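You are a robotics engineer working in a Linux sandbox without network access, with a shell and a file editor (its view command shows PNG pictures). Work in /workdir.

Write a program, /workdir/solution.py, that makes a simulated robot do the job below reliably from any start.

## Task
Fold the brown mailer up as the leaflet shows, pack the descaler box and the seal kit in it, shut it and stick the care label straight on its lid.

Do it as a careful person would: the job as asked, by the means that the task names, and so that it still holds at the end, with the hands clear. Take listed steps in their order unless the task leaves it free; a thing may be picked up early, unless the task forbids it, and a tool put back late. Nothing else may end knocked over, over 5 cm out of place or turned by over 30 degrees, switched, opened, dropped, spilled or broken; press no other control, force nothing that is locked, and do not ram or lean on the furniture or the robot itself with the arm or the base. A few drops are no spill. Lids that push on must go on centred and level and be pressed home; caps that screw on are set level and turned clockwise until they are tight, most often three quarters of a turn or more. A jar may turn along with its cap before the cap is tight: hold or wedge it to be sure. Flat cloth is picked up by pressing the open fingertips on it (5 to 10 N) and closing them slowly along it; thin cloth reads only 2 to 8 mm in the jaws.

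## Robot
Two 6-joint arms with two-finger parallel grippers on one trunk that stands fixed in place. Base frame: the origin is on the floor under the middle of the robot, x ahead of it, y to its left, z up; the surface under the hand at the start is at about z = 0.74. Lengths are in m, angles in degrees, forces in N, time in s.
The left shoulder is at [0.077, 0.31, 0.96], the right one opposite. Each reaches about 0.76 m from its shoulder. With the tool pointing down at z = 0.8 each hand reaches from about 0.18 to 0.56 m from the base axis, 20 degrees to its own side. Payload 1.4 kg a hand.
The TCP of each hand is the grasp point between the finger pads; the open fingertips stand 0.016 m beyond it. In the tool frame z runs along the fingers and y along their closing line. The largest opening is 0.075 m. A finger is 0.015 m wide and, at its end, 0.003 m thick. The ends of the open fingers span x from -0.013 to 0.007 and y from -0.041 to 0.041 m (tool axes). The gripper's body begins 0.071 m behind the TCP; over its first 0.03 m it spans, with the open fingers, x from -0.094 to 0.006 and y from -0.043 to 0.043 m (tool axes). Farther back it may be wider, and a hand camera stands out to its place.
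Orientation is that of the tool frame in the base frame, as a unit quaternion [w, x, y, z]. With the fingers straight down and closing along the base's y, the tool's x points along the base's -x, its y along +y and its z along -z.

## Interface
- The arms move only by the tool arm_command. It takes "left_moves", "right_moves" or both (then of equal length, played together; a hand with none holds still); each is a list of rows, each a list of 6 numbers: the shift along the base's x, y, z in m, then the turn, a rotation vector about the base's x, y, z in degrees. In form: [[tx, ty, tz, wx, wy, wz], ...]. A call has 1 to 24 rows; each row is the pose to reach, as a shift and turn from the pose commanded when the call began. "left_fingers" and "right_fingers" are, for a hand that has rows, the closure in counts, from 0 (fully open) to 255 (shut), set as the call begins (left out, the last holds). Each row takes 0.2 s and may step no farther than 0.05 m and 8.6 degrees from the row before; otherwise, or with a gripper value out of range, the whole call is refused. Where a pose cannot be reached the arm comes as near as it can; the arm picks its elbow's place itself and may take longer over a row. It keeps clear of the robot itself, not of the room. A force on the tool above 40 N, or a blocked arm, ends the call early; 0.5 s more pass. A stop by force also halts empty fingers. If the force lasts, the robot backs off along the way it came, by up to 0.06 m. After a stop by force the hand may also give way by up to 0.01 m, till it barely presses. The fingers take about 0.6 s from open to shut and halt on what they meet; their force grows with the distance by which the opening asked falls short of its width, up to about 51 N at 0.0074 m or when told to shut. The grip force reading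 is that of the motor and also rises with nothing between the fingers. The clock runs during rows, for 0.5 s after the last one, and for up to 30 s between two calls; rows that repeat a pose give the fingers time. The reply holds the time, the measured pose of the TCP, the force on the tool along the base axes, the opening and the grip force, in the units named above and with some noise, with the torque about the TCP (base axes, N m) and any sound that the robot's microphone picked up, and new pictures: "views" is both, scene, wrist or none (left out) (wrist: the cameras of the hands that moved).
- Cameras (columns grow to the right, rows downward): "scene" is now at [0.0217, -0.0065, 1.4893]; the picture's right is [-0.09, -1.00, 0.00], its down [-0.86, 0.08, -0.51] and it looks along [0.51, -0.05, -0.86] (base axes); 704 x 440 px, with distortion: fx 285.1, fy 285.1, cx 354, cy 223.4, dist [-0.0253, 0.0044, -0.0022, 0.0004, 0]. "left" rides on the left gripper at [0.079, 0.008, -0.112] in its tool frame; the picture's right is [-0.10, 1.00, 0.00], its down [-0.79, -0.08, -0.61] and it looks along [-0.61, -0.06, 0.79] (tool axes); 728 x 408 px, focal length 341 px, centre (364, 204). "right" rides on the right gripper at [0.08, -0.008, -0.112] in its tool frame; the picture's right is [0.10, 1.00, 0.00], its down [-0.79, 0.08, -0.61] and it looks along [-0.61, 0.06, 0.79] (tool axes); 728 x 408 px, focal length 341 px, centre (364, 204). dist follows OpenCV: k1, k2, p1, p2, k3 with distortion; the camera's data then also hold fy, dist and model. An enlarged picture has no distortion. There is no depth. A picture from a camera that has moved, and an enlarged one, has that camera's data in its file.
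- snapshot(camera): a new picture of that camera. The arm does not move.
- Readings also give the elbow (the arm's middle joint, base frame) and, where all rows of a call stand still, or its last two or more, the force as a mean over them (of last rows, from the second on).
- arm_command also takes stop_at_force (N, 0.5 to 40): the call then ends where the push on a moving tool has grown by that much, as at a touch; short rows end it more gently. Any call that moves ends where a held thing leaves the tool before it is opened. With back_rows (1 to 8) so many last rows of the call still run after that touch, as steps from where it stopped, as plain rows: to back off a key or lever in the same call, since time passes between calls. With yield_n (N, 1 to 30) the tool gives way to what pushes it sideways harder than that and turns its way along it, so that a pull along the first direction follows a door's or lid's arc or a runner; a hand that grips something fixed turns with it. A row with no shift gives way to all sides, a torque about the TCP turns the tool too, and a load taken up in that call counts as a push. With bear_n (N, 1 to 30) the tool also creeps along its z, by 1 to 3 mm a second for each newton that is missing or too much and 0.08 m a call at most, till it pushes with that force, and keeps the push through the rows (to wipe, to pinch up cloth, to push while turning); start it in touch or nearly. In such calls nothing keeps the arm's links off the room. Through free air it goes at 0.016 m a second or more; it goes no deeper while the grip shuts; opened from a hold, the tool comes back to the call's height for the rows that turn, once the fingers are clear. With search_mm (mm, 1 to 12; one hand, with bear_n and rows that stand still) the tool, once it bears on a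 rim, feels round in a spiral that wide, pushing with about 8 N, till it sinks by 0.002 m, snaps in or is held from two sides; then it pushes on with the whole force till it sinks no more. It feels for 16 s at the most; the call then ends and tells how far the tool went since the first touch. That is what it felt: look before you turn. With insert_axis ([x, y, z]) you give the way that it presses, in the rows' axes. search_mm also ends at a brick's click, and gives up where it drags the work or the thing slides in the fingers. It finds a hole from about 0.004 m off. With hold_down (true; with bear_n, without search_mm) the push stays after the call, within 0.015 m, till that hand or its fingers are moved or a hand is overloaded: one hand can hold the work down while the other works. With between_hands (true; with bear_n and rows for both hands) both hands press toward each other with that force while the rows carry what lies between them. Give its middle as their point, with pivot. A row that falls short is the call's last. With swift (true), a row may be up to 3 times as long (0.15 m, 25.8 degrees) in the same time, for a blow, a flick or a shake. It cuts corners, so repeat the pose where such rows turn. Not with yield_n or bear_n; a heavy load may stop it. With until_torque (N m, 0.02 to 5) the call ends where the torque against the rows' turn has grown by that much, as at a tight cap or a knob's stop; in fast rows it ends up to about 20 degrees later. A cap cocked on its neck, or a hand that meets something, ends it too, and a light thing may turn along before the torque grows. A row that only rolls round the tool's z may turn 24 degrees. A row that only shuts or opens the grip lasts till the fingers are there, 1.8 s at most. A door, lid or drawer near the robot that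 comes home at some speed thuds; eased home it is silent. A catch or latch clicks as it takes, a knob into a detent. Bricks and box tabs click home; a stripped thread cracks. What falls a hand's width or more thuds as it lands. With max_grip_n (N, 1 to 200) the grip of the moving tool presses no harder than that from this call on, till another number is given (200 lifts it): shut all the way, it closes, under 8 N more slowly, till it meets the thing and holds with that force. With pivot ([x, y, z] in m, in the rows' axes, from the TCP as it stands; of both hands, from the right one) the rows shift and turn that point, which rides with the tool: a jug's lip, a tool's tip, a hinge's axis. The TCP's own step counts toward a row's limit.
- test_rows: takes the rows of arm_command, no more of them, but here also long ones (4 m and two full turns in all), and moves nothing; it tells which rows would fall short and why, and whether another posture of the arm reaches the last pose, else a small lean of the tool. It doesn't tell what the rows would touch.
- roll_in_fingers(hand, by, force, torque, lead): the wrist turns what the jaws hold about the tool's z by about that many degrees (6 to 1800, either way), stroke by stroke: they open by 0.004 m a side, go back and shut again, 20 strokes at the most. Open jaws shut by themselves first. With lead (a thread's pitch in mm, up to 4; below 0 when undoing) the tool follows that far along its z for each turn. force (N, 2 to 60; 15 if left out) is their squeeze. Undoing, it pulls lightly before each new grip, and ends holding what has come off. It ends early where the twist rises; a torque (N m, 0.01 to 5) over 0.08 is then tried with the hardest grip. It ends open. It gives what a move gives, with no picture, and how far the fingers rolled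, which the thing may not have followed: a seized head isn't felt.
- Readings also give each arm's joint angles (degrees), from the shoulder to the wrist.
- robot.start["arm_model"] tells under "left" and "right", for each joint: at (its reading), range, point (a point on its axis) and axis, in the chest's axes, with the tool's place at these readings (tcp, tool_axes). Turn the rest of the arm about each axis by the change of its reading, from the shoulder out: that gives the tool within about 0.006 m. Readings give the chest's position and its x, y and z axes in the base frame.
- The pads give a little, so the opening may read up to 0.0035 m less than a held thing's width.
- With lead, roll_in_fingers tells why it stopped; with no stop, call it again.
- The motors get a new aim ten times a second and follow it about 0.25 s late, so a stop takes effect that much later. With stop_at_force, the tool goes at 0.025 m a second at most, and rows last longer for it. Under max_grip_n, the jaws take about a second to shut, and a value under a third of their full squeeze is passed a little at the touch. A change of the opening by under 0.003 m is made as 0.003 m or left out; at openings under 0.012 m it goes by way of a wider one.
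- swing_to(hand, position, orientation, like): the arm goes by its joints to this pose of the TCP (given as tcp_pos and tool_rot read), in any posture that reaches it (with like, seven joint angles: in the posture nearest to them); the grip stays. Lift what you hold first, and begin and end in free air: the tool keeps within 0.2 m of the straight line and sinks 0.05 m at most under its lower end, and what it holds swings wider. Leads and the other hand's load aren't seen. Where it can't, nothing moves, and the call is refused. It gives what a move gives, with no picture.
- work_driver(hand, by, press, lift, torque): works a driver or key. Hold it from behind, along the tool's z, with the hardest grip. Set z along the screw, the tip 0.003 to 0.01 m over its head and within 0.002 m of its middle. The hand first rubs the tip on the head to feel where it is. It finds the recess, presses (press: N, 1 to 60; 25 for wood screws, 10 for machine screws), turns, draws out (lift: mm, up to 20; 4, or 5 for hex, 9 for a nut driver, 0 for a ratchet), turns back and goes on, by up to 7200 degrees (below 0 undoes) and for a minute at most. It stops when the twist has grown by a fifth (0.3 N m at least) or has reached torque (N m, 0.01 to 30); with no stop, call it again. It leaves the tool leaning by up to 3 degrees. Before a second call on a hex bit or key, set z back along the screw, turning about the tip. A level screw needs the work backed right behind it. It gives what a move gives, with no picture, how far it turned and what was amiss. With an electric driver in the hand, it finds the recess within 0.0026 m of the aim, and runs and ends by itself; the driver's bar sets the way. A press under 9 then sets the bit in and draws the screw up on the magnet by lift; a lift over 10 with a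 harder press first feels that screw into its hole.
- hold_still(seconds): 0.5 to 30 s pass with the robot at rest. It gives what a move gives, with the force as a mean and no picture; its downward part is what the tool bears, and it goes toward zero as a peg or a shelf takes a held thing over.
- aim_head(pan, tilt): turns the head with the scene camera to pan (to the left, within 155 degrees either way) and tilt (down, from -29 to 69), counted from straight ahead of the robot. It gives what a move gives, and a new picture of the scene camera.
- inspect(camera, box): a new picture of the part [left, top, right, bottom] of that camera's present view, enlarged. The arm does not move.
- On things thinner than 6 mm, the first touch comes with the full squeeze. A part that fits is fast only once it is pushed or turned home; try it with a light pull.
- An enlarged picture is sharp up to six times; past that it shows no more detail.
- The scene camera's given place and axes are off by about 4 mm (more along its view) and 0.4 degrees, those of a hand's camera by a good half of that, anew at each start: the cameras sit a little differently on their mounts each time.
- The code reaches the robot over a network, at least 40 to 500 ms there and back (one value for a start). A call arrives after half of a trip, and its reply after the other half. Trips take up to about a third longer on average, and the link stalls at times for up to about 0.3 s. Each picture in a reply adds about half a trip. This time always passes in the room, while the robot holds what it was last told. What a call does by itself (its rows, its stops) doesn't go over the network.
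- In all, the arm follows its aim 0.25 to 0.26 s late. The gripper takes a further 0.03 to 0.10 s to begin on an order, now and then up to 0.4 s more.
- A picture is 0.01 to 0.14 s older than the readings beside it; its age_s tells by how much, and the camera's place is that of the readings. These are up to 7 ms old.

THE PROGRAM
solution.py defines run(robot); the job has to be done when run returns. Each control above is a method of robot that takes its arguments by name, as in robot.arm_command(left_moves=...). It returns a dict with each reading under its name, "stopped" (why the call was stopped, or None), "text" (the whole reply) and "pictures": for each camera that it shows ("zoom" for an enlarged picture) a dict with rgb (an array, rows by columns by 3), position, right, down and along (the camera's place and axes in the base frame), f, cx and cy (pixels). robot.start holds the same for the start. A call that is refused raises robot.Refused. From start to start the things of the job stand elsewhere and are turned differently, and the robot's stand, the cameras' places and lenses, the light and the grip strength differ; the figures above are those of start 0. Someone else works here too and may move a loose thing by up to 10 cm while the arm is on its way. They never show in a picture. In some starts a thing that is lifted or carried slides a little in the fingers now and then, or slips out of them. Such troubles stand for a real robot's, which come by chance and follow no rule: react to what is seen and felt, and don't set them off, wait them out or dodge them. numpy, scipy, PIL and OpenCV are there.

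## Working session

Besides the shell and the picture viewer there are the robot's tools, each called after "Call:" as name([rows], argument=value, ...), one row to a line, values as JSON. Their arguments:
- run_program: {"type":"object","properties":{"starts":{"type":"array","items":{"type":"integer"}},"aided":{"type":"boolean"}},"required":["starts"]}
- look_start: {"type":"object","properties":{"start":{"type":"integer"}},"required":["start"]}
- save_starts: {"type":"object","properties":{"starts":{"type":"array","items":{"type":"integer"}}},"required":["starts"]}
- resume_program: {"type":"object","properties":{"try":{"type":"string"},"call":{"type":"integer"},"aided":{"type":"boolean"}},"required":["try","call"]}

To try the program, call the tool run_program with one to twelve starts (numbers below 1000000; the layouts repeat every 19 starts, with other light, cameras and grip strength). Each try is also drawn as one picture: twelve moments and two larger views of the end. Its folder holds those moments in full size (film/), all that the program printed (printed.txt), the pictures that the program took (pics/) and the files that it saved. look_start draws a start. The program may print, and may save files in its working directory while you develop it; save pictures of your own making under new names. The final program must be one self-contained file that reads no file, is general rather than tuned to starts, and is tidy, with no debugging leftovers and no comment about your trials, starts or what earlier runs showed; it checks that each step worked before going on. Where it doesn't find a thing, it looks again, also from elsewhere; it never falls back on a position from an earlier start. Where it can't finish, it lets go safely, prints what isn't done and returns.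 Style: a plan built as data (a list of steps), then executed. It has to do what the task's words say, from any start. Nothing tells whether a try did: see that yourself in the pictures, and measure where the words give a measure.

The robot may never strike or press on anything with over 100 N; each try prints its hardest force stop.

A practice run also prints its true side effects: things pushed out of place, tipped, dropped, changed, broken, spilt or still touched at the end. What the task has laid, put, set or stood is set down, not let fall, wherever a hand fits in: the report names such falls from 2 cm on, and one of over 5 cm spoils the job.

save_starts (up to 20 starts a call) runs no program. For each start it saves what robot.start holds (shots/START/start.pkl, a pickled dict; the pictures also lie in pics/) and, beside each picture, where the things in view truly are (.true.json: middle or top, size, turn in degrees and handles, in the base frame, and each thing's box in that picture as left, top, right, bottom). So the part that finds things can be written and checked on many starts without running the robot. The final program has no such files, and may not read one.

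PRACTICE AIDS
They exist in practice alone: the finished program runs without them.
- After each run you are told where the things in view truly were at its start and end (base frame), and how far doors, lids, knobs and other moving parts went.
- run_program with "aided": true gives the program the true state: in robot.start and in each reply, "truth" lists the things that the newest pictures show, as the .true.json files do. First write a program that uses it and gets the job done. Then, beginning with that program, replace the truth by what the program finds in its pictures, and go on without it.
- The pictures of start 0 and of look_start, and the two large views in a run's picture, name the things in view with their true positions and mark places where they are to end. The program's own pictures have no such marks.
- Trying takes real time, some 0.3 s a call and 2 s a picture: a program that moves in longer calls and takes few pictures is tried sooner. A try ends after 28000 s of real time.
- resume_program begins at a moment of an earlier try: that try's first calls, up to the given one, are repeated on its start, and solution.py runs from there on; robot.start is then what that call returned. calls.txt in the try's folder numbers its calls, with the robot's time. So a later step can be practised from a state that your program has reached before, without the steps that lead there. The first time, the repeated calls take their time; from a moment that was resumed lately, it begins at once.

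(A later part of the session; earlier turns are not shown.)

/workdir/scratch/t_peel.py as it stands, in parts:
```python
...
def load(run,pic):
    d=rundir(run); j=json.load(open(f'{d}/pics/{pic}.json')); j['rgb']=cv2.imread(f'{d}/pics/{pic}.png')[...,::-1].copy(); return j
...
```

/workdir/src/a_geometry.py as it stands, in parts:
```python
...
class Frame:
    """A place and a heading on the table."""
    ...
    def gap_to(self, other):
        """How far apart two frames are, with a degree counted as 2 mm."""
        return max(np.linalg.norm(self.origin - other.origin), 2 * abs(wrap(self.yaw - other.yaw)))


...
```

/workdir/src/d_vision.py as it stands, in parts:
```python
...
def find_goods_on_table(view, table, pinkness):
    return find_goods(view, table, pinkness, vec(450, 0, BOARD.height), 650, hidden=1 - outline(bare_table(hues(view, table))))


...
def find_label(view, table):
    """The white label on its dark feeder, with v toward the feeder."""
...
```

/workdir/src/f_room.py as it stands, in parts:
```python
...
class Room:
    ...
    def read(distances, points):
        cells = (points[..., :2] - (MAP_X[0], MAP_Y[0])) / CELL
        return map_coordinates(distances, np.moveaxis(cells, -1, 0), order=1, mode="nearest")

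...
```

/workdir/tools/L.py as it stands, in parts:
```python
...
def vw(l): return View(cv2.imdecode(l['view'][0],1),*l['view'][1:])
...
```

```bash
cd /workdir && cat src/g_job.py
```

```text
# ---------------------------------------------------------------- the job

TRIES = 3
PARKED = Way((470, 270, 190), aim())
TABLE_AREA = grid([190, 780], [-560, 560], [0])
HEAD_AIMS = (0, 60), (-15, 55), (15, 55), (0, 68)
PINKNESS = {"descaler box": -1, "seal kit": 1}
# Postures from which a hand camera looks at the blank: yaw, tilt, lean and the camera's height.
VIEWS = ((0, 15, -10, 240), (60, 35, 5, 220), (20, 0, -25, 200), (100, 10, -25, 210), (-30, 30, 0, 210),
         (130, 25, 10, 220), (80, -15, 0, 210), (30, -10, 15, 220), (0, 40, -20, 190), (90, 35, -15, 200),
         (-40, 15, -20, 200), (45, 20, -30, 200))


Holder = namedtuple("Holder", "side hold frame")
Grasp = namedtuple("Grasp", "frame bottom lean")


class Job:
    def __init__(self, robot):
        self.rig = Rig(robot)
        self.head = self.scene = self.table = self.room = self.board = self.frame = self.holder = self.stages = self.placed = None
        self.scene_error, self.angles, self.locked = np.zeros(6), {}, set()

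    def attempt(self, step):
        """Does a step, and after trouble begins it afresh."""
        for failures in range(TRIES):
            try:
                if failures:
                    self.begin_afresh()
                return step.action(self, *step.arguments)
            except Trouble as trouble:
                if failures == TRIES - 1:
                    raise
                print(f"Trying again to {step.task}, as {trouble}.")

    def begin_afresh(self):
        self.back_off()
        if self.angles:
            self.look()
            self.slide(self.stages)
            self.take_places()
        else:
            self.survey()

    def back_off(self):
        """The working hands let go and draw back along their fingers, then a holding hand rises, and both are parked."""
        for side in HAND:
            tcp, tool, _ = self.rig.state(side, AHEAD)
            here, back = (Way(*for_hand(Way(tcp + tool @ (FINGERTIP - distance * Z), tool), side)[:2]) for distance in (0, 60))
            if here.at[2] < 190 and not (self.holder and self.holder.side == side):
                with suppress(Trouble):
                    self.rig.play([move(side, [here], min(self.rig.opening(side) + 22, OPEN), wait=2, grip=200)], AHEAD)
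                    self.rig.play([move(side, [back], step=10)], AHEAD)
        self.holder = None
        self.park()

    # Looking

    def zoom(self, points):
        pixels, size = self.scene.project(points), self.scene.rgb.shape[1::-1]
        box = np.clip([pixels.min(0) - 6, pixels.max(0) + 6], 0, size).astype(int).ravel().tolist()
        return View.of(self.rig.call("inspect", camera="scene", box=box)["pictures"]["zoom"]).moved(self.scene_error)

    def close_up(self, frame, *angle_sets):
        corners = np.vstack([face for angles in angle_sets for face in mailer_faces(frame, angles)])
        return self.zoom(np.vstack([corners + shift for shift in grid([-15, 15], [-15, 15], [0])]))

    def park(self, *sides):
        for side in sides or HAND:
            tcp, tool, _ = self.rig.state(side, AHEAD)
            if tcp[2] < 125:
                with suppress(OutOfReach):
                    self.rig.play([move(side, [(tcp + tool @ FINGERTIP)[2], 110])], AHEAD)
            self.rig.travel(side, PARKED, AHEAD)

    def in_the_way(self):
        """Balls that stand for what may hide the card: the arms, and the label once the lid is shut."""
        balls = [ball for side in HAND for ball in self.rig.arms[side].balls(self.rig.read_joints(side))]
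        return balls + [(self.frame.out(LABEL_ON_LID + u * X), 34) for u in (-24, 0, 24) if self.angles.get("lid", 0) > 80]

    def look(self, aims=()):
        """Measures where the mailer lies and how the creases stand that were meant to move; seeks it if it has been moved."""
        expected = {**self.angles, **{name: aims[name].usual for name in aims}}
        for _ in range(4):
            before, view = self.frame, self.close_up(self.frame, self.angles, expected)
            setting = self.table, self.room.on_table, self.in_the_way(), before
            self.frame, angles, fill = find_mailer(view, *setting, expected, list(aims), self.locked)
            if fill < .2:
                self.frame = find_moved_mailer(self.zoom(TABLE_AREA), *setting, self.angles)
            elif self.frame.gap_to(before) < 15:
                self.angles = angles
                return
        raise Trouble("the mailer is not to be seen")

    def aim_head(self, pan, tilt):
        if self.head != (pan, tilt):
            self.head = pan, tilt
            self.scene = View.of(self.rig.call("aim_head", pan=pan, tilt=tilt)["pictures"]["scene"])
            self.table = table_hue(self.scene)

    def survey(self):
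        """Finds the blank and everything that stands about it."""
        self.park()
        for head in HEAD_AIMS:
            self.aim_head(*head)
            wide = self.zoom(TABLE_AREA)
            blank = find_blank(wide, self.table)
            if blank.share > .45:
                break
        else:
            raise Trouble("the blank is not to be seen")
        self.frame = blank.frame
        self.map_room(wide)
        self.look()

    def map_room(self, view):
        found = [find_goods_on_table(view, self.table, pinkness) for pinkness in PINKNESS.values()]
        goods, label = [each.frame for each in found if each.share > .42], find_label(view, self.table)
        self.room = Room(view, self.table, mailer_faces(self.frame, self.angles), goods, label.frame if label.share > .6 else None)

    def seek(self, what, find, least_share):
        """Looks over the table for a thing, and again with the head turned where it is not found."""
        home = self.head
        for head in (home, *HEAD_AIMS):
            self.aim_head(*head)
            found = find(self.zoom(TABLE_AREA))
            if found.share > least_share:
                self.aim_head(*home)
                return found.frame
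            self.park()
        raise Trouble(f"the {what} is not to be seen")

    def seek_goods(self, name):
        return self.seek(name, lambda view: find_goods_on_table(view, self.table, PINKNESS[name]), .42)

    def hand_view(self, side):
        return self.rig.arms[side].true_view(self.rig.hand_view(side), self.rig.read_joints(side))

    def true_up_scene_camera(self):
        """The blank's known shape tells how the scene camera is tilted."""
        view = self.close_up(self.frame, {})
        fit = fit_rim(lit_warmth(view), .06, lambda values: (view.moved(values[3:]), mailer_faces(Frame(*values[:3]), {})),
                      np.r_[self.frame.pose, np.zeros(6)], vec(50, 50, 10, 3, 3, 4, .3, .3, .3), (4, 3))
        self.scene_error = fit.values[3:]
        self.survey()

    def calibrate(self, count):
        """Each hand looks at the blank from several sides and touches it, which shows where the hand truly is."""
        for side in HAND:
            arm = self.rig.arms[side]
            for _ in range(3):
                before, learnt = self.frame, (arm.errors, arm.sightings, arm.touches)
                seen = self.sight_blank(side, count)
                if seen >= count / 2:
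                    self.touch_blank(side)
                self.park(side)
                self.look()
                if self.frame.gap_to(before) < 2 and seen >= count / 2:
                    break
                arm.errors, arm.sightings, arm.touches = learnt
                self.survey()
            else:
                raise Trouble(f"the {HAND[side]} hand camera does not show the blank")

    def sight_blank(self, side, count):
        arm, seen = self.rig.arms[side], 0
        middle = AHEAD.into(self.frame.out(BLANK_MIDDLE)) * (side, 1, 1)
        for *posture, height in VIEWS:
            tool = aim(*posture)
            sight_line = tool @ (-.35, 0, .94)
            tip = middle + sight_line * height / sight_line[2] - tool @ (80, 0, -128)
            ways = [Way(tip + shift, tool) for shift in ((0, 0, 0), (30, -25, 0), (60, -50, 0), (0, 30, 0))]
            ways = [way for way in ways if self.room.hand_margins(arm, poses_of([move(side, [way])], side), AHEAD).min() > 8]
            if ways and seen < count:
                self.rig.travel(side, ways[0], AHEAD)
                seen += arm.sight(self.rig.hand_view(side), self.rig.read_joints(side), mailer_faces(self.frame, {}))
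        return seen

    def touch_blank(self, side):
        pin = self.room.best_pin(self.rig.arms, side, self.frame, 7)
        self.rig.go_and_play(pin[:2], AHEAD)
        self.rig.arms[side].touch(self.rig.read_joints(side))
        self.rig.play(pin[2:], AHEAD)

    # Making room

    def shove_board(self, stages):
        """The board with the goods is pushed a little aside where it lies on the blank or crowds the work."""
        arms, height, depth = self.rig.arms, 2, SHOVE
        if self.board_progress()[0] > SHOVE / 2 or not (edge := self.room.edge_to_shove(arms, self.board, self.frame, stages)):
            return
        for _ in range(3):
            pin = self.room.best_pin(arms, RIGHT, self.frame, 15)
            self.rig.go_and_play(pin[:2], AHEAD)
            self.rig.go_and_play(self.room.best_shove(arms, edge, height, depth)[1], edge)
            self.rig.play(pin[2:], AHEAD)
            self.survey()
            gone, to_go = self.board_progress()
            if gone < SHOVE / 2:
                height = 0
            elif to_go > 1 and gone < SHOVE - 5:
                depth += min(to_go + 4, SHOVE - gone)
            else:
                return
        raise Trouble("the board does not give way")

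    def board_progress(self):
        """How far the board has gone from where it first lay, and how far it has yet to go to be clear of the blank."""
        board = board_under([self.seek_goods(name) for name in PINKNESS])
        if not board:
            return np.inf, 0
        self.board = self.board or board
        return np.linalg.norm(board.origin - self.board.origin), min(distance for _, distance in ways_off_blank(board, self.frame))

    def slide(self, stages):
        """Slides the mailer to where the hands have room for the next of these stages."""
        self.stages = stages
        for _ in range(3):
            goal, least = self.room.work_place(self.rig.arms, stages, self.frame)

            def good_enough():
                return self.room.work_strain(self.rig.arms, stages, self.frame) < max(1.15 * least + .25, .8) or self.frame.gap_to(goal) < 5

            if good_enough() or self.rolled_walls() == 1:
                break
            self.release()
            for _ in range(10):
                before = self.frame
                self.slide_toward(goal, stages[0].rim)
                if good_enough() or self.frame.gap_to(before) < 2:
                    break
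            if self.angles:
                self.take_places()
            else:
                self.survey()
        self.placed = self.frame

    def slide_toward(self, goal, rim):
        if self.rolled_walls():
            self.rig.go_and_play(carrying(self.frame, goal, -30), self.frame)
            self.frame = goal
        else:
            path = self.room.slide_path(rim, self.frame, goal)
            path = path[:max(2, sum(self.frame.gap_to(frame) < 70 for frame in path))]
            self.rig.go_and_play(self.room.best_stroke(self.rig.arms, path, not self.angles), AHEAD)
            self.frame = path[-1]
        self.look()

    def take_places(self):
        for side in HAND:
            self.rig.travel(side, resting(), self.frame)

    # Folding

    def hold(self, side, hold):
        """Has one hand hold the mailer down, and sets it anew wherever the mailer has shifted."""
        for outward in (0, 1.5, -1):
            if self.frame.gap_to(self.placed) > 20:
                self.slide(self.stages)
            if (self.holder and self.holder[:2] == (side, hold) and self.frame.gap_to(self.holder.frame) < 4
                    and self.rig.height_over_aim(side) > -hold.give):
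                return
            self.release()
            self.rig.play(hold_down(side, hold._replace(at=hold.at + outward * X)), self.frame)
            self.holder = Holder(side, hold, self.frame)
            self.look()

    def lift_holder(self):
        self.rig.play(let_go(*self.holder[:2]), self.holder.frame)
        self.holder = None

    def release(self):
        if self.holder:
            self.lift_holder()
            self.look()

    def fold(self, side, script, hold, aims):
        """One hand works on the card while the other holds it, till its creases stand within their aims."""
        if script is pry_front and self.room.front_overhang(self.frame) > 0:
            script = lift_overhanging_front
        for _ in range(3):
            self.hold(-side, hold)
            self.rig.play(script(side), self.frame)
            self.look(aims)
            amiss = [name for name, aim in aims.items() if not aim.least <= self.angles[name] <= aim.most]
            if not amiss:
                return
        raise Trouble(f"the {amiss[0]} does not stay where it was folded")

    def roll(self, side):
        """Rolls a side wall over the ears until its tab is heard to click home."""
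        self.hold(-side, IN_TRAY)
        clicks = self.rig.clicks
        self.rig.play(roll_side_wall(side), self.frame)
        if self.rig.opening(side) < 4.2:
            self.rig.play(leave_side_wall(side), self.frame)
            raise Trouble("the jaws have not caught the double wall")
        for grip in (10, 15, 15, 22):
            self.rig.play(drag_side_wall(side, grip), self.frame)
            if self.rig.clicks > clicks:
                break
            self.release()
        self.rig.play(leave_side_wall(side), self.frame)
        if self.rig.clicks == clicks:
            raise Trouble("its tab does not click into the floor")
        self.locked.update(["front wall", "back wall"], (part(name, side) for name in SIDE_WALL))
        self.angles = {**self.angles, **dict.fromkeys(self.locked, 90)}
        self.look()

    def rolled_walls(self):
        return sum(part("outer wall", side) in self.locked for side in HAND)

    def shut(self, side):
        """Shuts the lid, and feels by the pressing finger that nothing holds it up."""
        self.hold(-side, ON_WALL_TOP)
        self.rig.play(shut_lid(side), self.frame)
        self.lift_holder()
        for push in (5, 16):
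            self.rig.play(press_lid(side, push), self.frame)
            if shut := self.rig.height_over_aim(side) < 4.5:
                break
        self.rig.play(leave_lid(side), self.frame)
        self.look({"lid": Aim(85, 90, 100), "tuck flap": Aim(72, 90, 200)})
        if not shut or self.angles["lid"] < 83 or self.angles["tuck flap"] < 72:
            raise Trouble("the lid does not stay shut")

    # Packing

    def lies_in_tray(self, name):
        """Where one of the goods lies in the tray, in the mailer's frame, if it does."""
        view = self.close_up(self.frame, self.angles)
        front_wall = dict(zip(PANELS, mailer_faces(self.frame, self.angles)))["front wall"]
        found = find_goods(view, self.table, PINKNESS[name], self.frame.origin + 2 * HALF_CARD * Z, 70,
                           hidden=cv2.dilate(cover(view, [front_wall]), np.ones((7, 7))))
        return self.frame.into(found.frame.origin) if found.share > .25 else None

    def pack(self, name, u):
        self.release()
        for _ in range(5):
            if self.frame.gap_to(self.placed) > 20:
                self.slide(self.stages)
            grasp = self.pick_up(name)
            if not grasp:
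                continue
            if grasp.lean > -20:
                # Only a leaning hand fits in before the lid, so the goods go first to where the hand can lean.
                self.rig.go_and_play(set_goods_down(LEFT, 0, grasp.lean), self.room.free_spot(self.rig.arms, self.frame, grasp.lean))
                continue
            try:
                self.rig.play(bring_goods(LEFT, u), self.frame)
                self.rig.play(put_goods(LEFT, u), self.frame)
            except Trouble:
                self.park(LEFT)
                self.rig.go_and_play(set_goods_down(LEFT, grasp.bottom, grasp.lean), grasp.frame)
                raise
            self.look()
            if self.lies_in_tray(name) is not None:
                return
        raise Trouble(f"the {name} could not be put into the tray")

    def pick_up(self, name):
        """Returns where and how the left hand took one of the goods, if it has got hold of it."""
        def awkwardness(frame, lean):
            return self.room.hand_strain(self.rig.arms, take_goods(LEFT, BOARD.height, lean), frame, True) + lean / 20

        self.park(LEFT)
        goods = self.seek_goods(name)
        frame, lean = min(((goods.shifted(0, 0, way), lean) for way in (90, -90) for lean in (-33, -27, -21, -8, 0, 8)),
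                          key=lambda choice: awkwardness(*choice))
        self.rig.go_and_play([move(LEFT, [over_goods(100, lean), over_goods(45, lean)], 66)], frame)
        found = find_goods(self.hand_view(LEFT), self.table, PINKNESS[name], frame.origin + BOARD.height * Z, 40, 6)
        if found.share < .4 or np.linalg.norm(found.frame.origin - frame.origin) > 25:
            return None
        frame = Frame(*found.frame.origin[:2], frame.yaw + wrap(found.frame.yaw + 90 - frame.yaw, 180))
        bottom = BOARD.height * (found.bottom > 2)
        self.rig.play(take_goods(LEFT, bottom, lean), frame)
        return self.rig.opening(LEFT) > 40 and Grasp(frame, bottom, lean)

    def square_goods(self):
        """Goods that lie close to a side wall would stop the lid's wing."""
        for name in PINKNESS:
            for _ in range(3):
                place = self.lies_in_tray(name)
                if place is None:
                    raise Trouble(f"the {name} is not in the tray")
                if abs(place[0]) < 35:
                    break
                self.rig.play(nudge_goods(LEFT if place[0] > 0 else RIGHT), self.frame)
                self.look()

    # Labelling

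    def stick_label(self):
        self.release()
        self.park()
        for _ in range(5):
            if self.label_on_lid():
                return
            label = self.seek("care label", lambda view: find_label(view, self.table), .65)
            grip, place = self.room.label_grip_and_place(self.rig.arms, label, self.frame)
            if self.frame.gap_to(place) > 8:
                self.rig.go_and_play(carrying(self.frame, place), self.frame)
                self.frame = place
                self.park()
                self.look()
            if self.peel_label(grip, label):
                self.rig.go_and_play(grip.lay(LABEL_ON_LID), self.frame)
            self.park(RIGHT)
        raise Trouble("the label could not be taken off its feeder")

    def peel_label(self, grip, label):
        self.rig.go_and_play(grip.approach(FEEDER.height * Z), label)
        found = refind_label(self.hand_view(RIGHT), label, FEEDER.height, 5)
        if found.share < .45 or found.frame.gap_to(label) > 20:
            self.rig.play([move(RIGHT, [140])], label)
            return False
        self.rig.play(grip.peel(found.bottom * Z), found.frame)
        left = refind_label(self.hand_view(RIGHT), found.frame, found.bottom, 1)
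        return left.share < .5 or left.frame.gap_to(found.frame) > 10

    def label_on_lid(self):
        """How the label lies on the lid, in the mailer's frame, if it does."""
        self.look()
        found = refind_label(self.close_up(self.frame, self.angles), self.frame.shifted(*LABEL_ON_LID[:2]), LABEL_ON_LID[2], .1)
        place = self.frame.into(found.frame.origin)[:2]
        return found.share > .4 and (np.abs(place) < (70, 45)).all() and Frame(*place, found.frame.yaw - self.frame.yaw)

    def press_label(self):
        label = self.label_on_lid()
        if label:
            self.rig.play(press_label(LEFT, label.origin + LABEL_ON_LID[2] * Z), self.frame)
            label = self.label_on_lid()
        if not label or abs(label.yaw) > 6 or (np.abs(label.origin[:2]) > (35, 22)).any():
            raise Trouble("the label does not lie straight on the lid")


SIDE_WALL = ("front ear", "back ear", "outer wall", "wall top", "inner wall")
Step = namedtuple("Step", "task action arguments moves", defaults=((), []))
Aim = namedtuple("Aim", "least usual most")


def folding(task, side, script, hold, aims):
    """A fold by one hand; aims give the least, the usual and the greatest angle for the creases that move."""
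    aims = {name if name in PANELS else part(name, side): Aim(*aim) for name, aim in aims.items()}
    return Step(task, Job.fold, (side, script, hold, aims), script(side) + hold_down(-side, hold))


def rolling(task, side):
    return Step(task, Job.roll, (side,), roll_side_wall(side) + hold_down(-side, IN_TRAY))


def packing(task, name, u):
    return Step(task, Job.pack, (name, u), put_goods(LEFT, u))


def stage(rim, steps):
    """What these steps take up on the table, and every pose that they take the hands through."""
    return Stage(rim, {side: poses_of([each for step in steps for each in step.moves], side) for side in HAND})


ANY = (-90, 0, 200)
RAISING = [
    folding("pry up the left side flap", LEFT, pry_side, ON_FLOOR, {"inner wall": (8, 14, 40)}),
    folding("pry up the right side flap", RIGHT, pry_side, ON_FLOOR, {"inner wall": (8, 14, 40)}),
    folding("pry up the front wall", RIGHT, pry_front, ON_FLOOR, {"front wall": (8, 16, 40)}),
    folding("pry up the right lid wing", RIGHT, pry_wing, ON_FLOOR, {"lid wing": (8, 14, 40)}),
    folding("raise the lid", RIGHT, raise_lid, BEFORE_LID, {"back wall": (22, 34, 60)}),
    folding("fold up the back wall", RIGHT, crease_back_wall, ON_OUTER_WALL,
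            {"back wall": (65, 90, 110), "lid": ANY, "lid wing": (-90, 27, 90), "left back ear": (-90, -15, 90), "right back ear": (-90, -15, 90)}),
    folding("straighten the right lid wing", RIGHT, straighten_wing, ON_OUTER_WALL, {"lid wing": (-25, -8, 8), "back wall": (50, 90, 110), "lid": ANY}),
]
WALLING = [
    folding("fold up the front wall", RIGHT, crease_front_wall, ON_OUTER_WALL, {"front wall": (70, 90, 110), "left front ear": (-90, -20, 90), "right front ear": (-90, -20, 90)}),
    folding("fold in the right back ear", RIGHT, fold_back_ear, ON_OUTER_WALL, {"back ear": (70, 95, 130), "back wall": (50, 78, 110)}),
    folding("fold in the right front ear", RIGHT, fold_front_ear, ON_OUTER_WALL, {"front ear": (70, 95, 130), "front wall": (50, 84, 110)}),
    folding("fold in the left back ear", LEFT, fold_back_ear, ON_OUTER_WALL, {"back ear": (70, 95, 130), "back wall": (50, 78, 110)}),
    folding("fold in the left front ear", LEFT, fold_front_ear, ON_OUTER_WALL, {"front ear": (70, 95, 130), "front wall": (50, 84, 110)}),
    folding("set the back wall upright", LEFT, right_back_wall, ON_OUTER_WALL, {"back wall": (50, 87, 110), "lid": ANY}),
    rolling("roll the left side wall", LEFT),
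    rolling("roll the right side wall", RIGHT),
]
CLOSING = [
    packing("pack the descaler box", "descaler box", -28),
    packing("pack the seal kit", "seal kit", 28),
    Step("square the goods in the tray", Job.square_goods),
    folding("turn the left lid wing forward", LEFT, start_wing, ON_WALL_TOP, {"lid wing": (22, 54, 125), "lid": ANY}),
    folding("fold in the left lid wing", LEFT, fold_wing, ON_WALL_TOP, {"lid wing": (80, 97, 125), "lid": ANY}),
    folding("turn the right lid wing forward", RIGHT, start_wing, ON_WALL_TOP, {"lid wing": (22, 54, 125), "lid": ANY}),
    folding("fold in the right lid wing", RIGHT, fold_wing, ON_WALL_TOP, {"lid wing": (80, 97, 125), "lid": ANY}),
    folding("crease the tuck flap", RIGHT, crease_tuck_flap, ON_WALL_TOP, {"tuck flap": (20, 44, 90), "lid": ANY}),
    Step("shut the lid", Job.shut, (RIGHT,), shut_lid(RIGHT) + press_lid(RIGHT, 0) + leave_lid(RIGHT) + hold_down(LEFT, ON_WALL_TOP)),
]
STAGES = [stage(BLANK_RIM, RAISING), stage(LID_UP_RIM, WALLING), stage(TRAY_RIM, CLOSING)]
PLAN = [
    Step("find the blank", Job.survey),
    Step("true up the scene camera", Job.true_up_scene_camera),
    Step("measure the arms roughly", Job.calibrate, (4,)),
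    Step("clear the board out of the way", Job.shove_board, (STAGES[1:2],)),
    Step("slide the blank to where both hands reach it", Job.slide, (STAGES,)),
    Step("measure the arms", Job.calibrate, (8,)),
    Step("bring the hands to the blank", Job.take_places),
    *RAISING,
    Step("make room for folding the walls", Job.slide, (STAGES[1:],)),
    *WALLING,
    Step("make room for packing and shutting", Job.slide, (STAGES[2:],)),
    *CLOSING,
    Step("stick the label on the lid", Job.stick_label),
    Step("press the label on", Job.press_label),
    Step("take the hands away", Job.park),
]


def run(robot):
    job = Job(robot)
    for number, step in enumerate(PLAN):
        try:
            job.attempt(step)
        except (Trouble, ValueError, cv2.error) as trouble:
            with suppress(Trouble):
                job.back_off()
            print(f"Stopped, as {trouble}. Not done: {'; '.join(step.task for step in PLAN[number:])}.")
            return
    print("The mailer is folded, packed, shut and labelled.")
```

```bash
cd /workdir && cat > scratch/t_fl.py <<'EOF'
exec(open('/workdir/tools/L.py').read())
R=sorted(pickle.load(open('scratch/rooms2.pkl','rb')),key=lambda o:(o[0]%19,o[0]))[int(sys.argv[1])::2]
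out=[]
for s,r in R:
    v=vw(r); G=[find_goods_on_table(v,r['table'],p) for p in (-1,1)]; l=find_label(v,r['table'])
    g=[min(np.linalg.norm(np.array(o)[:2]-x.frame.origin[:2]) for o in r['goods']) if x.frame else 99 for x in G]
    gl=Frame(*r['label']).gap_to(l.frame) if r['label'] is not None else -1
    out.append((max(g),min(x.share for x in G),gl,l.share))
    if max(g)>2 or abs(gl)>.5 or l.share<.66: print(s,s%19,np.round(out[-1],2).tolist())
print(len(out),np.max(out,0).round(2).tolist(),np.min(out,0).round(2).tolist())
EOF
(python3 scratch/t_fl.py 0 > scratch/o0.txt &); time python3 scratch/t_fl.py 1; sleep 5; cat scratch/o0.txt; grep -n "" runs/135_start733/printed.txt | sed -n 1,60p | cut -c1-230
```

```text
193 3 [0.0, 0.63, -1.0, 0.99]
51 [0.0, 0.84, 0.0, 1.0] [0.0, 0.53, -1.0, 0.77]
52 [0.0, 0.84, 0.0, 1.0] [0.0, 0.54, 0.0, 0.77]
1:
2:[0] find the blank  #5 [ 275.7  106.8 -106.2] e[-3.3  0.8 -0.2] s0.80 
3:
4:[1] true up the scene camera  #10 [ 284.5  101.2 -106.1] e[ 5.5 -4.8 -0.1] s0.85 
5:
6:[2] measure the arms roughly cal 19.9>0.1 cal 4.1>0.3 cal 1.3>0.1 cal 1.6>0.7 touch 0.6>1.0  #25 [ 284.6  101.1 -106.1] e[ 5.6 -4.9 -0.1] s0.83 
7: cal 12.9>0.1 cal 11.7>1.2 cal 1.0>0.4 cal 2.4>0.6 touch -0.8>0.9  #42 [ 284.6  101.3 -106.1] e[ 5.6 -4.7 -0.1] s0.84 
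8:
9:[3] clear the board out of the way  edge_to_shove [387.5 281.  -87.5]
10:  #61 [ 284.6  101.4 -106.1] e[ 5.6 -5.6 -0.1] s0.84 
11:
12:[4] slide the blank to where both hands reach it  goal [ 345.    1. -100.] [ -2. 105.  52.] [93. 17. 15.  2.] [93.  1. 29. 14.] 6.30 now 34.14
13:  #71 [ 323.1   47.5 -104.3] e[ 5.1 -5.5 -0.3] s0.95 
14:  #80 [ 344.3    7.3 -102.3] e[ 4.3 -5.7 -0.3] s0.96 
15:  #84 [ 344.3    7.4 -102.3] e[ 4.3 -5.6 -0.3] s0.95 
16:  goal [ 347.   12. -102.] [ -5. 100.  57.] [93. 12. 20.  4.] [96.  7. 23.  8.] 6.63 now 7.22
17:
18:[5] measure the arms cal 1.0>0.5 cal 2.1>1.0 cal 1.7>1.2 cal 0.5>0.2 cal 1.6>0.8 cal 1.8>1.1 cal 1.9>0.6 cal 0.5>0.3 touch 0.9>0.9  #109 [ 344.5    7.4 -102.2] e[ 4.5 -5.6 -0.2] s0.95 
19: cal 1.3>0.4 cal 0.9>0.5 cal 0.9>0.7 cal 1.0>0.5 cal 1.8>0.9 cal 2.6>1.4 cal 1.7>0.6 cal 0.6>0.5 touch 1.5>1.3  #133 [ 344.4    7.3 -102.2] e[ 4.4 -5.7 -0.2] s0.96 
20:
21:[6] bring the hands to the blank
22:[7] pry up the left side flap  #139 [ 344.2    7.5 -102.2] e[ 4.2 -5.5 -0.2] s0.97 
23:  #152 [ 344.4    7.5 -102.2] e[ 4.4 -5.5 -0.2] s0.96 liw=20/12
24:
25:[8] pry up the right side flap  #155 [ 344.6    7.7 -102.2] e[ 4.6 -5.3 -0.2] s0.95 
26:  #159 [ 344.3    7.6 -102.1] e[ 4.3 -5.4 -0.1] s0.95 
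27:  #172 [ 344.2    7.7 -102.1] e[ 4.2 -5.3 -0.1] s0.96 riw=1/-0
28:  #185 [ 344.2    7.8 -102.1] e[ 4.2 -5.2 -0.1] s0.96 riw=2/1
29:  #198 [ 344.1    7.9 -102.1] e[ 4.1 -5.1 -0.1] s0.96 riw=1/-0
30:Trying again to pry up the right side flap, as the right inner wall does not stay where it was folded.
31:  #205 [ 344.2    7.9 -102.2] e[ 4.2 -5.1 -0.2] s0.95 
32:  goal [ 347.   12. -102.] [ -5. 100.  57.] [93. 12. 20.  4.] [95.  7. 23.  8.] 6.66 now 7.03
33:  #211 [ 344.1    7.8 -102.1] e[ 4.1 -5.2 -0.1] s0.96 
34:  #224 [ 344.     7.9 -102.1] e[ 4.  -5.1 -0.1] s0.97 riw=2/0
35:  #237 [ 344.     8.  -102.1] e[ 5.  -5.  -0.1] s0.96 riw=14/7
36:
37:[9] pry up the front wall  #251 [ 344.7    7.8 -101.9] e[ 4.7 -5.2  0.1] s0.97 fw=17/20
38:
39:[10] pry up the right lid wing  #264 [ 344.7    7.9 -101.7] e[ 4.7 -5.1 -0.7] s0.97 rlw=15/17
40:
41:[11] raise the lid  #267 [ 344.5    8.1 -101.7] e[ 4.5 -4.9 -0.7] s0.96 
42: (eased) (eased) (eased)  #274 [ 344.5    7.9 -101.6] e[ 4.5 -5.1 -0.6] s0.97 
43:  #284 [ 344.4    8.1 -100.8] e[ 3.4 -4.9  0.2] s0.96 bw=33/33 rlw=28/34
44:
45:[12] fold up the back wall  #287 [ 344.9    8.4 -100.9] e[ 3.9 -4.6  0.1] s0.96 rlw=27/34
46:  #290 [ 344.7    8.3 -100.9] e[ 3.7 -4.7  0.1] s0.96 rlw=27/34
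47:  #297 [ 344.5    8.5 -101. ] e[ 4.5 -4.5 -0. ] s0.96 bw=88/86 lid=0/1 rbe=-1/-1 rlw=27/27 lbe=-1/-1
48:
49:[13] straighten the right lid wing  #306 [ 344.4    8.3 -101. ] e[ 4.4 -5.7  0. ] s0.95 bw=88/86 lid=-2/-0 rlw=-9/-8
50:
51:[14] make room for folding the walls  goal [391.  64. -91.] [ 40. 172. 109.] [61. 20. 32. 13.] [36. 30. 23. 16.] 0.85 now 18.06
52:  #309 [ 344.6    8.4 -101.1] e[ 4.6 -5.6 -0.1] s0.95 
53:  #318 [387.8  61.9 -92. ] e[ 4.8 -5.1 -0. ] s0.96 
54:  goal [391.  64. -91.] [ 40. 172. 109.] [61. 20. 32. 13.] [36. 30. 23. 16.] 0.85 now 1.01
55:
56:[15] fold up the front wall  #323 [387.3  61.8 -91.9] e[ 4.3 -5.2  0.1] s0.95 
57:  #334 [388.9  61.8 -91.6] e[ 4.9 -5.2 -0.6] s0.96 fw=89/89 rfe=-11/-9 lfe=-10/-9
58:
59:[16] fold in the right back ear  #344 [388.7  61.7 -91.6] e[ 5.7 -6.3 -0.6] s0.97 bw=76/74 rbe=96/95
60:
real	1m55.710s
user	1m53.791s
sys	0m0.867s
```

```bash
cd /workdir && sed -n 1,110p src/e_moves.py
```

```text
# ---------------------------------------------------------------- hand movements, in the mailer's frame

LID_HINGE, LID_DEPTH, WING_HINGE = vec(0, 46, 58.5), 90.2, vec(72.8, 46, 58.5)


def resting(yaw=0):
    """Beside the mailer, clear of it however it is folded."""
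    return Way((190, -20, 115), aim(yaw, 22))


def against(point, normal, tool, force):
    """The closed fingers lying against a face of the card and pushing along its normal."""
    return Way(point - normal * ((BLADE @ tool.T @ normal).max() + HALF_CARD), tool, force * normal)


def look_up(table, value):
    """Interpolates the rows of a table by its first column."""
    keys, *columns = vec(*table).T
    return [np.interp(value, keys, column) for column in columns]


# Fingers that sink in by more than a hold's "give" have slipped off their place.
Hold = namedtuple("Hold", "at lean tilt force give", defaults=(np.inf,))
ON_FLOOR = Hold((45, 15, 3), 0, 30, 24)
BEFORE_LID = Hold((35, -12, 3), -25, 40, 24)
ON_OUTER_WALL = Hold((126, 0, 3), 0, 30, 24)
IN_TRAY = Hold((20, -17, 3), -22, 20, 15)
ON_WALL_TOP = Hold((78.7, -12, 60.5), -20, 30, 10, 2.5)


def hold_down(side, hold):
    (u, v, z), tool = hold.at, aim(0, hold.tilt, hold.lean)
    descent = [Way((u, v, height), tool) for height in (95, z + 8, z + 5, z + 2, z, z)]
    return [move(side, [Way((140, -20, 110), tool), *descent, Way(hold.at, tool, -hold.force * Z)], 0)]


def let_go(side, hold):
    return [move(side, [hold.at[2] + 1, 95, Way((140, -20, 110), aim(0, hold.tilt, hold.lean)), resting()])]


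class Flap(namedtuple("Flap", "hinge outward length yaw lean")):
    """A flap that lies on the table and is raised by its free edge."""

    def way(self, out, up, tilt=3, push_out=0, push_up=0, jaws=0):
        along_u, along_v, _ = self.outward
        tool = aim(self.yaw, tilt * along_u + self.lean * abs(along_v), tilt * along_v - self.lean * abs(along_u))
        return Way(self.hinge + out * self.outward + up * Z, tool, push_out * self.outward + push_up * Z,
                   (0, np.sign(tool[:, 1] @ self.outward) * jaws / 2))

    def pad(self, beyond, up, push_in=0, push_up=0):
        """The outer pad of the open hand, this far beyond the free edge."""
        return self.way(self.length + beyond, up, 3, -push_in, push_up, OPEN)

    def pad_on_arc(self, angle, push=4.5, beyond=0):
        return self.pad(self.length * (cos(angle) - 1) + beyond, self.length * sin(angle),
                        push * cos(angle), -push * sin(angle) / 2)

    def pry(self, side, most=45):
        """Bends the flap up with a pad on its edge, in three ever deeper bites, so that it stays off the table.

        The fingertip creeps up to the edge, for it rides up off the table when it slides fast.
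        """
        pad, arc = self.pad, self.pad_on_arc
        landing = [pad(7, 2.5), pad(7, 0, 0, -3)]
        bite = move(side, [pad(7, 0, 0, -1.5), pad(0, 0, 4.5, -1.5)], step=.45)
        rise = [arc(angle) for angle in (0, 2, 4, 6, 8, 11, 14, 18, 22, 26, *np.linspace(30, most, 4))]
        return [move(side, [pad(12, 80), pad(10, 15)], OPEN),
                move(side, [pad(8, 8)] + landing, step=5),
                bite,
                move(side, [arc(0), arc(2.5), arc(2.5), pad(1, 2.5)] + landing, step=2),
                bite,
                move(side, rise[:10], step=8),
                move(side, [arc(20, 2), arc(14, 1), arc(8, 0, 1), arc(5, 0, 5)] + landing, step=3),
                bite,
                move(side, rise, step=8, wait=2),
                move(side, [arc(36, 1.5), arc(28, 1), arc(20, 0), arc(12, 0, 2), arc(8, 0, 10)], step=3),
                move(side, [80])]

    def slip_under(self, side, z=4, depth=2, push=1):
        """Brings the closed fingers under the free edge."""
        return [move(side, [self.way(self.length + 10, 80, 14)], 0),
                move(side, [self.way(self.length + 10, z + 8, 14)]),
                move(side, [self.way(self.length + 8, z, 16), self.way(self.length - depth, z, 22, -push)], step=4)]

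    def behind(self, angle, tilt=22, push_in=0, push=.7, depth=9):
        """The closed fingers behind the flap when it stands at this angle."""
        slope = max(angle, 100 - tilt)
        height = HALF_CARD + self.length * sin(angle) - depth * sin(slope) - 2 * cos(slope) * (angle > 90)
        return self.way(self.length * cos(angle) - depth * cos(slope) + 2.5 * sin(slope), max(1, height), tilt,
                        -push * sin(angle) - push_in * cos(angle), push * cos(angle) - push_in * sin(angle))


SIDE_FLAP = Flap(vec(141, -15, 0), X, 58.6, 0, 0)
FRONT_FLAP = Flap(vec(50, -46, 0), -Y, 57.8, 90, 0)
WING_FLAP = Flap(vec(72.8, 158, 0), X, 49.7, 0, 15)


def pry_side(side):
    return SIDE_FLAP.pry(side, 50) + [move(side, [resting()])]


def pry_wing(side):
    return WING_FLAP.pry(side) + [move(side, [resting()])]


def pry_front(side):
    return [move(side, [resting(90)])] + FRONT_FLAP.pry(side) + [move(side, [resting(90), resting()])]


def lift_overhanging_front(side):
```

```bash
cd /workdir && cat tools/lg.py | head -30; python3 tools/lg.py 135.733 159 172 | cut -c1-260; echo; python3 tools/lg.py 135.733 224 237 | cut -c1-260; echo; python3 tools/lg.py 135.733 139 152 | cut -c1-260; cat scratch/t_tot.py
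```

```text
# lg.py run[.start] from to : per-call log with the true angles that changed
exec(open('/workdir/tools/L.py').read())
D=dev(sys.argv[1]); a,b=int(sys.argv[2]),int(sys.argv[3]); said={}; SHORT=lambda n:''.join(w[0] for w in n.split()) if ' ' in n else n
looks=D['looks']; prev=None
for n,step,name,k,r,meas,goal in D['log']:
    t={x['name']:x for x in r.get('truth') or []}; ta=tang(t); ch={q:v for q,v in ta.items() if abs(v-said.get(q,0))>1.9}; said.update(ch)
    f=[Frame(*l['out'][0]) for l in looks if l['call']<=n]; m=t.get('brown mailer')
    if a<=n<=b and name=='arm_command':
        f=f[-1] if f else AHEAD; o=f'#{n}'
        for s in HAND:
            if prev is None or np.abs(goal[s][0]-prev[s][0]).max()>.01 or f'{HAND[s]}_fingers' in k:
                p=meas[s][0]+meas[s][1]@FINGERTIP; g=goal[s][0]+goal[s][1]@FINGERTIP
                o+=f" {HAND[s][0]}{f.into(p).round().astype(int)}e{((p-g)@f.axes).round().astype(int)}w{r[HAND[s]+'_grip_width']*1000:.0f}"
        o+=' '+' '.join(f'{SHORT(q)}={v:.0f}' for q,v in ch.items())
        if m:
            key=(*m['centre'],m['yaw'],m['tilt'])
            if key!=said.get('m'): o+=f" @{np.array(m['centre'])*1000-(0,0,741)} {m['yaw']} t{m['tilt']}"; said['m']=key
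        print(re.sub(' +',' ',o))
    prev=goal
#160 r[172 -15 17]e[0 0 0]w75 @[340. 13. 0.] -102.0 t0
#161 r[175 -13 10]e[6 2 8]w75 
#162 r[151 -11 7]e[-11 4 5]w75 
#163 r[158 -11 7]e[-11 5 5]w75 
#164 r[154 -12 7]e[-8 3 5]w75 
#165 r[137 -12 32]e[-19 3 5]w75 
#166 r[169 -15 4]e[0 1 2]w75 
#167 r[161 -16 4]e[-1 -1 2]w75 
#168 r[131 -12 49]e[-10 3 2]w75 
#169 r[170 -16 11]e[-2 -1 1]w75 
#170 r[172 -14 81]e[0 1 1]w75 
#171 r[190 -21 115]e[0 0 0]w75 

#225 r[173 -16 17]e[ 1 -1 0]w75 @[340. 13. 0.] -102.0 t0
#226 r[175 -14 9]e[5 1 7]w75 
#227 r[155 -16 7]e[-7 0 5]w75 
#228 r[165 -12 6]e[-5 3 4]w75 
#229 r[151 -15 7]e[-11 0 5]w75 
#230 r[138 -11 33]e[-19 4 5]w75 @[339. 13. 0.] -102.0 t0
#231 r[170 -16 4]e[ 1 -1 2]w75 
#232 r[161 -17 5]e[-1 -2 3]w75 
#233 r[141 -18 49]e[ 0 -3 2]w75 rwt=28 riw=22
#234 r[170 -14 12]e[-2 1 1]w75 rwt=10 riw=7
#235 r[172 -15 81]e[0 0 1]w75 
#236 r[190 -20 115]e[0 0 0]w75 

#140 l[-172 -13 17]e[0 2 0]w75 @[340. 13. 0.] -102.0 t0
#141 l[-168 -15 3]e[1 0 1]w75 
#142 l[-160 -16 3]e[ 2 -1 1]w75 
#143 l[-170 -15 2]e[-1 0 0]w75 
#144 l[-160 -16 3]e[ 2 -1 1]w75 
#145 l[-154 -16 28]e[ 2 -1 1]w75 lwt=13 liw=13
#146 l[-170 -16 2]e[ 0 -1 1]w75 lwt=1 liw=1
#147 l[-160 -17 3]e[ 2 -2 1]w75 
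#148 l[-139 -17 47]e[ 2 -2 0]w75 lwt=21 liw=31
#149 l[-172 -14 10]e[-1 1 0]w75 lwt=7 liw=12
#150 l[-173 -15 82]e[-1 0 2]w75 
#151 l[-190 -21 116]e[ 0 -1 1]w75 
exec(open('/workdir/tools/L.py').read())
for d in sorted(sum((glob.glob(f'/workdir/runs/{r}_start*') for r in sys.argv[1:]),[])):
    if not os.path.exists(d+'/dev.pkl'): continue
    D=pickle.load(open(d+'/dev.pkl','rb')); s=int(d.split('start')[1]); ang={}; out={}; peak={}
    looks={l['call']:l for l in D['looks']}
    for n,step,name,k,r,meas,goal in D['log']:
        ang.update(tang({x['name']:x for x in r.get('truth') or []}))
        for h in ('left','right'):
            if step==f'pry up the {h} side flap':
                tot=sum(ang.get(f'{h} {p}',0) for p in ('outer wall','wall top','inner wall')); peak[h]=max(peak.get(h,0),tot)
                if n in looks and looks[n]['loose']: out.setdefault(h,[]).append(f"{looks[n]['out'][1][h+' inner wall']:.0f}/{tot:.0f}(pk{peak[h]:.0f})"); peak[h]=0
    print(s,s%19,*[' '.join(v)+' |' for v in out.values()])
```

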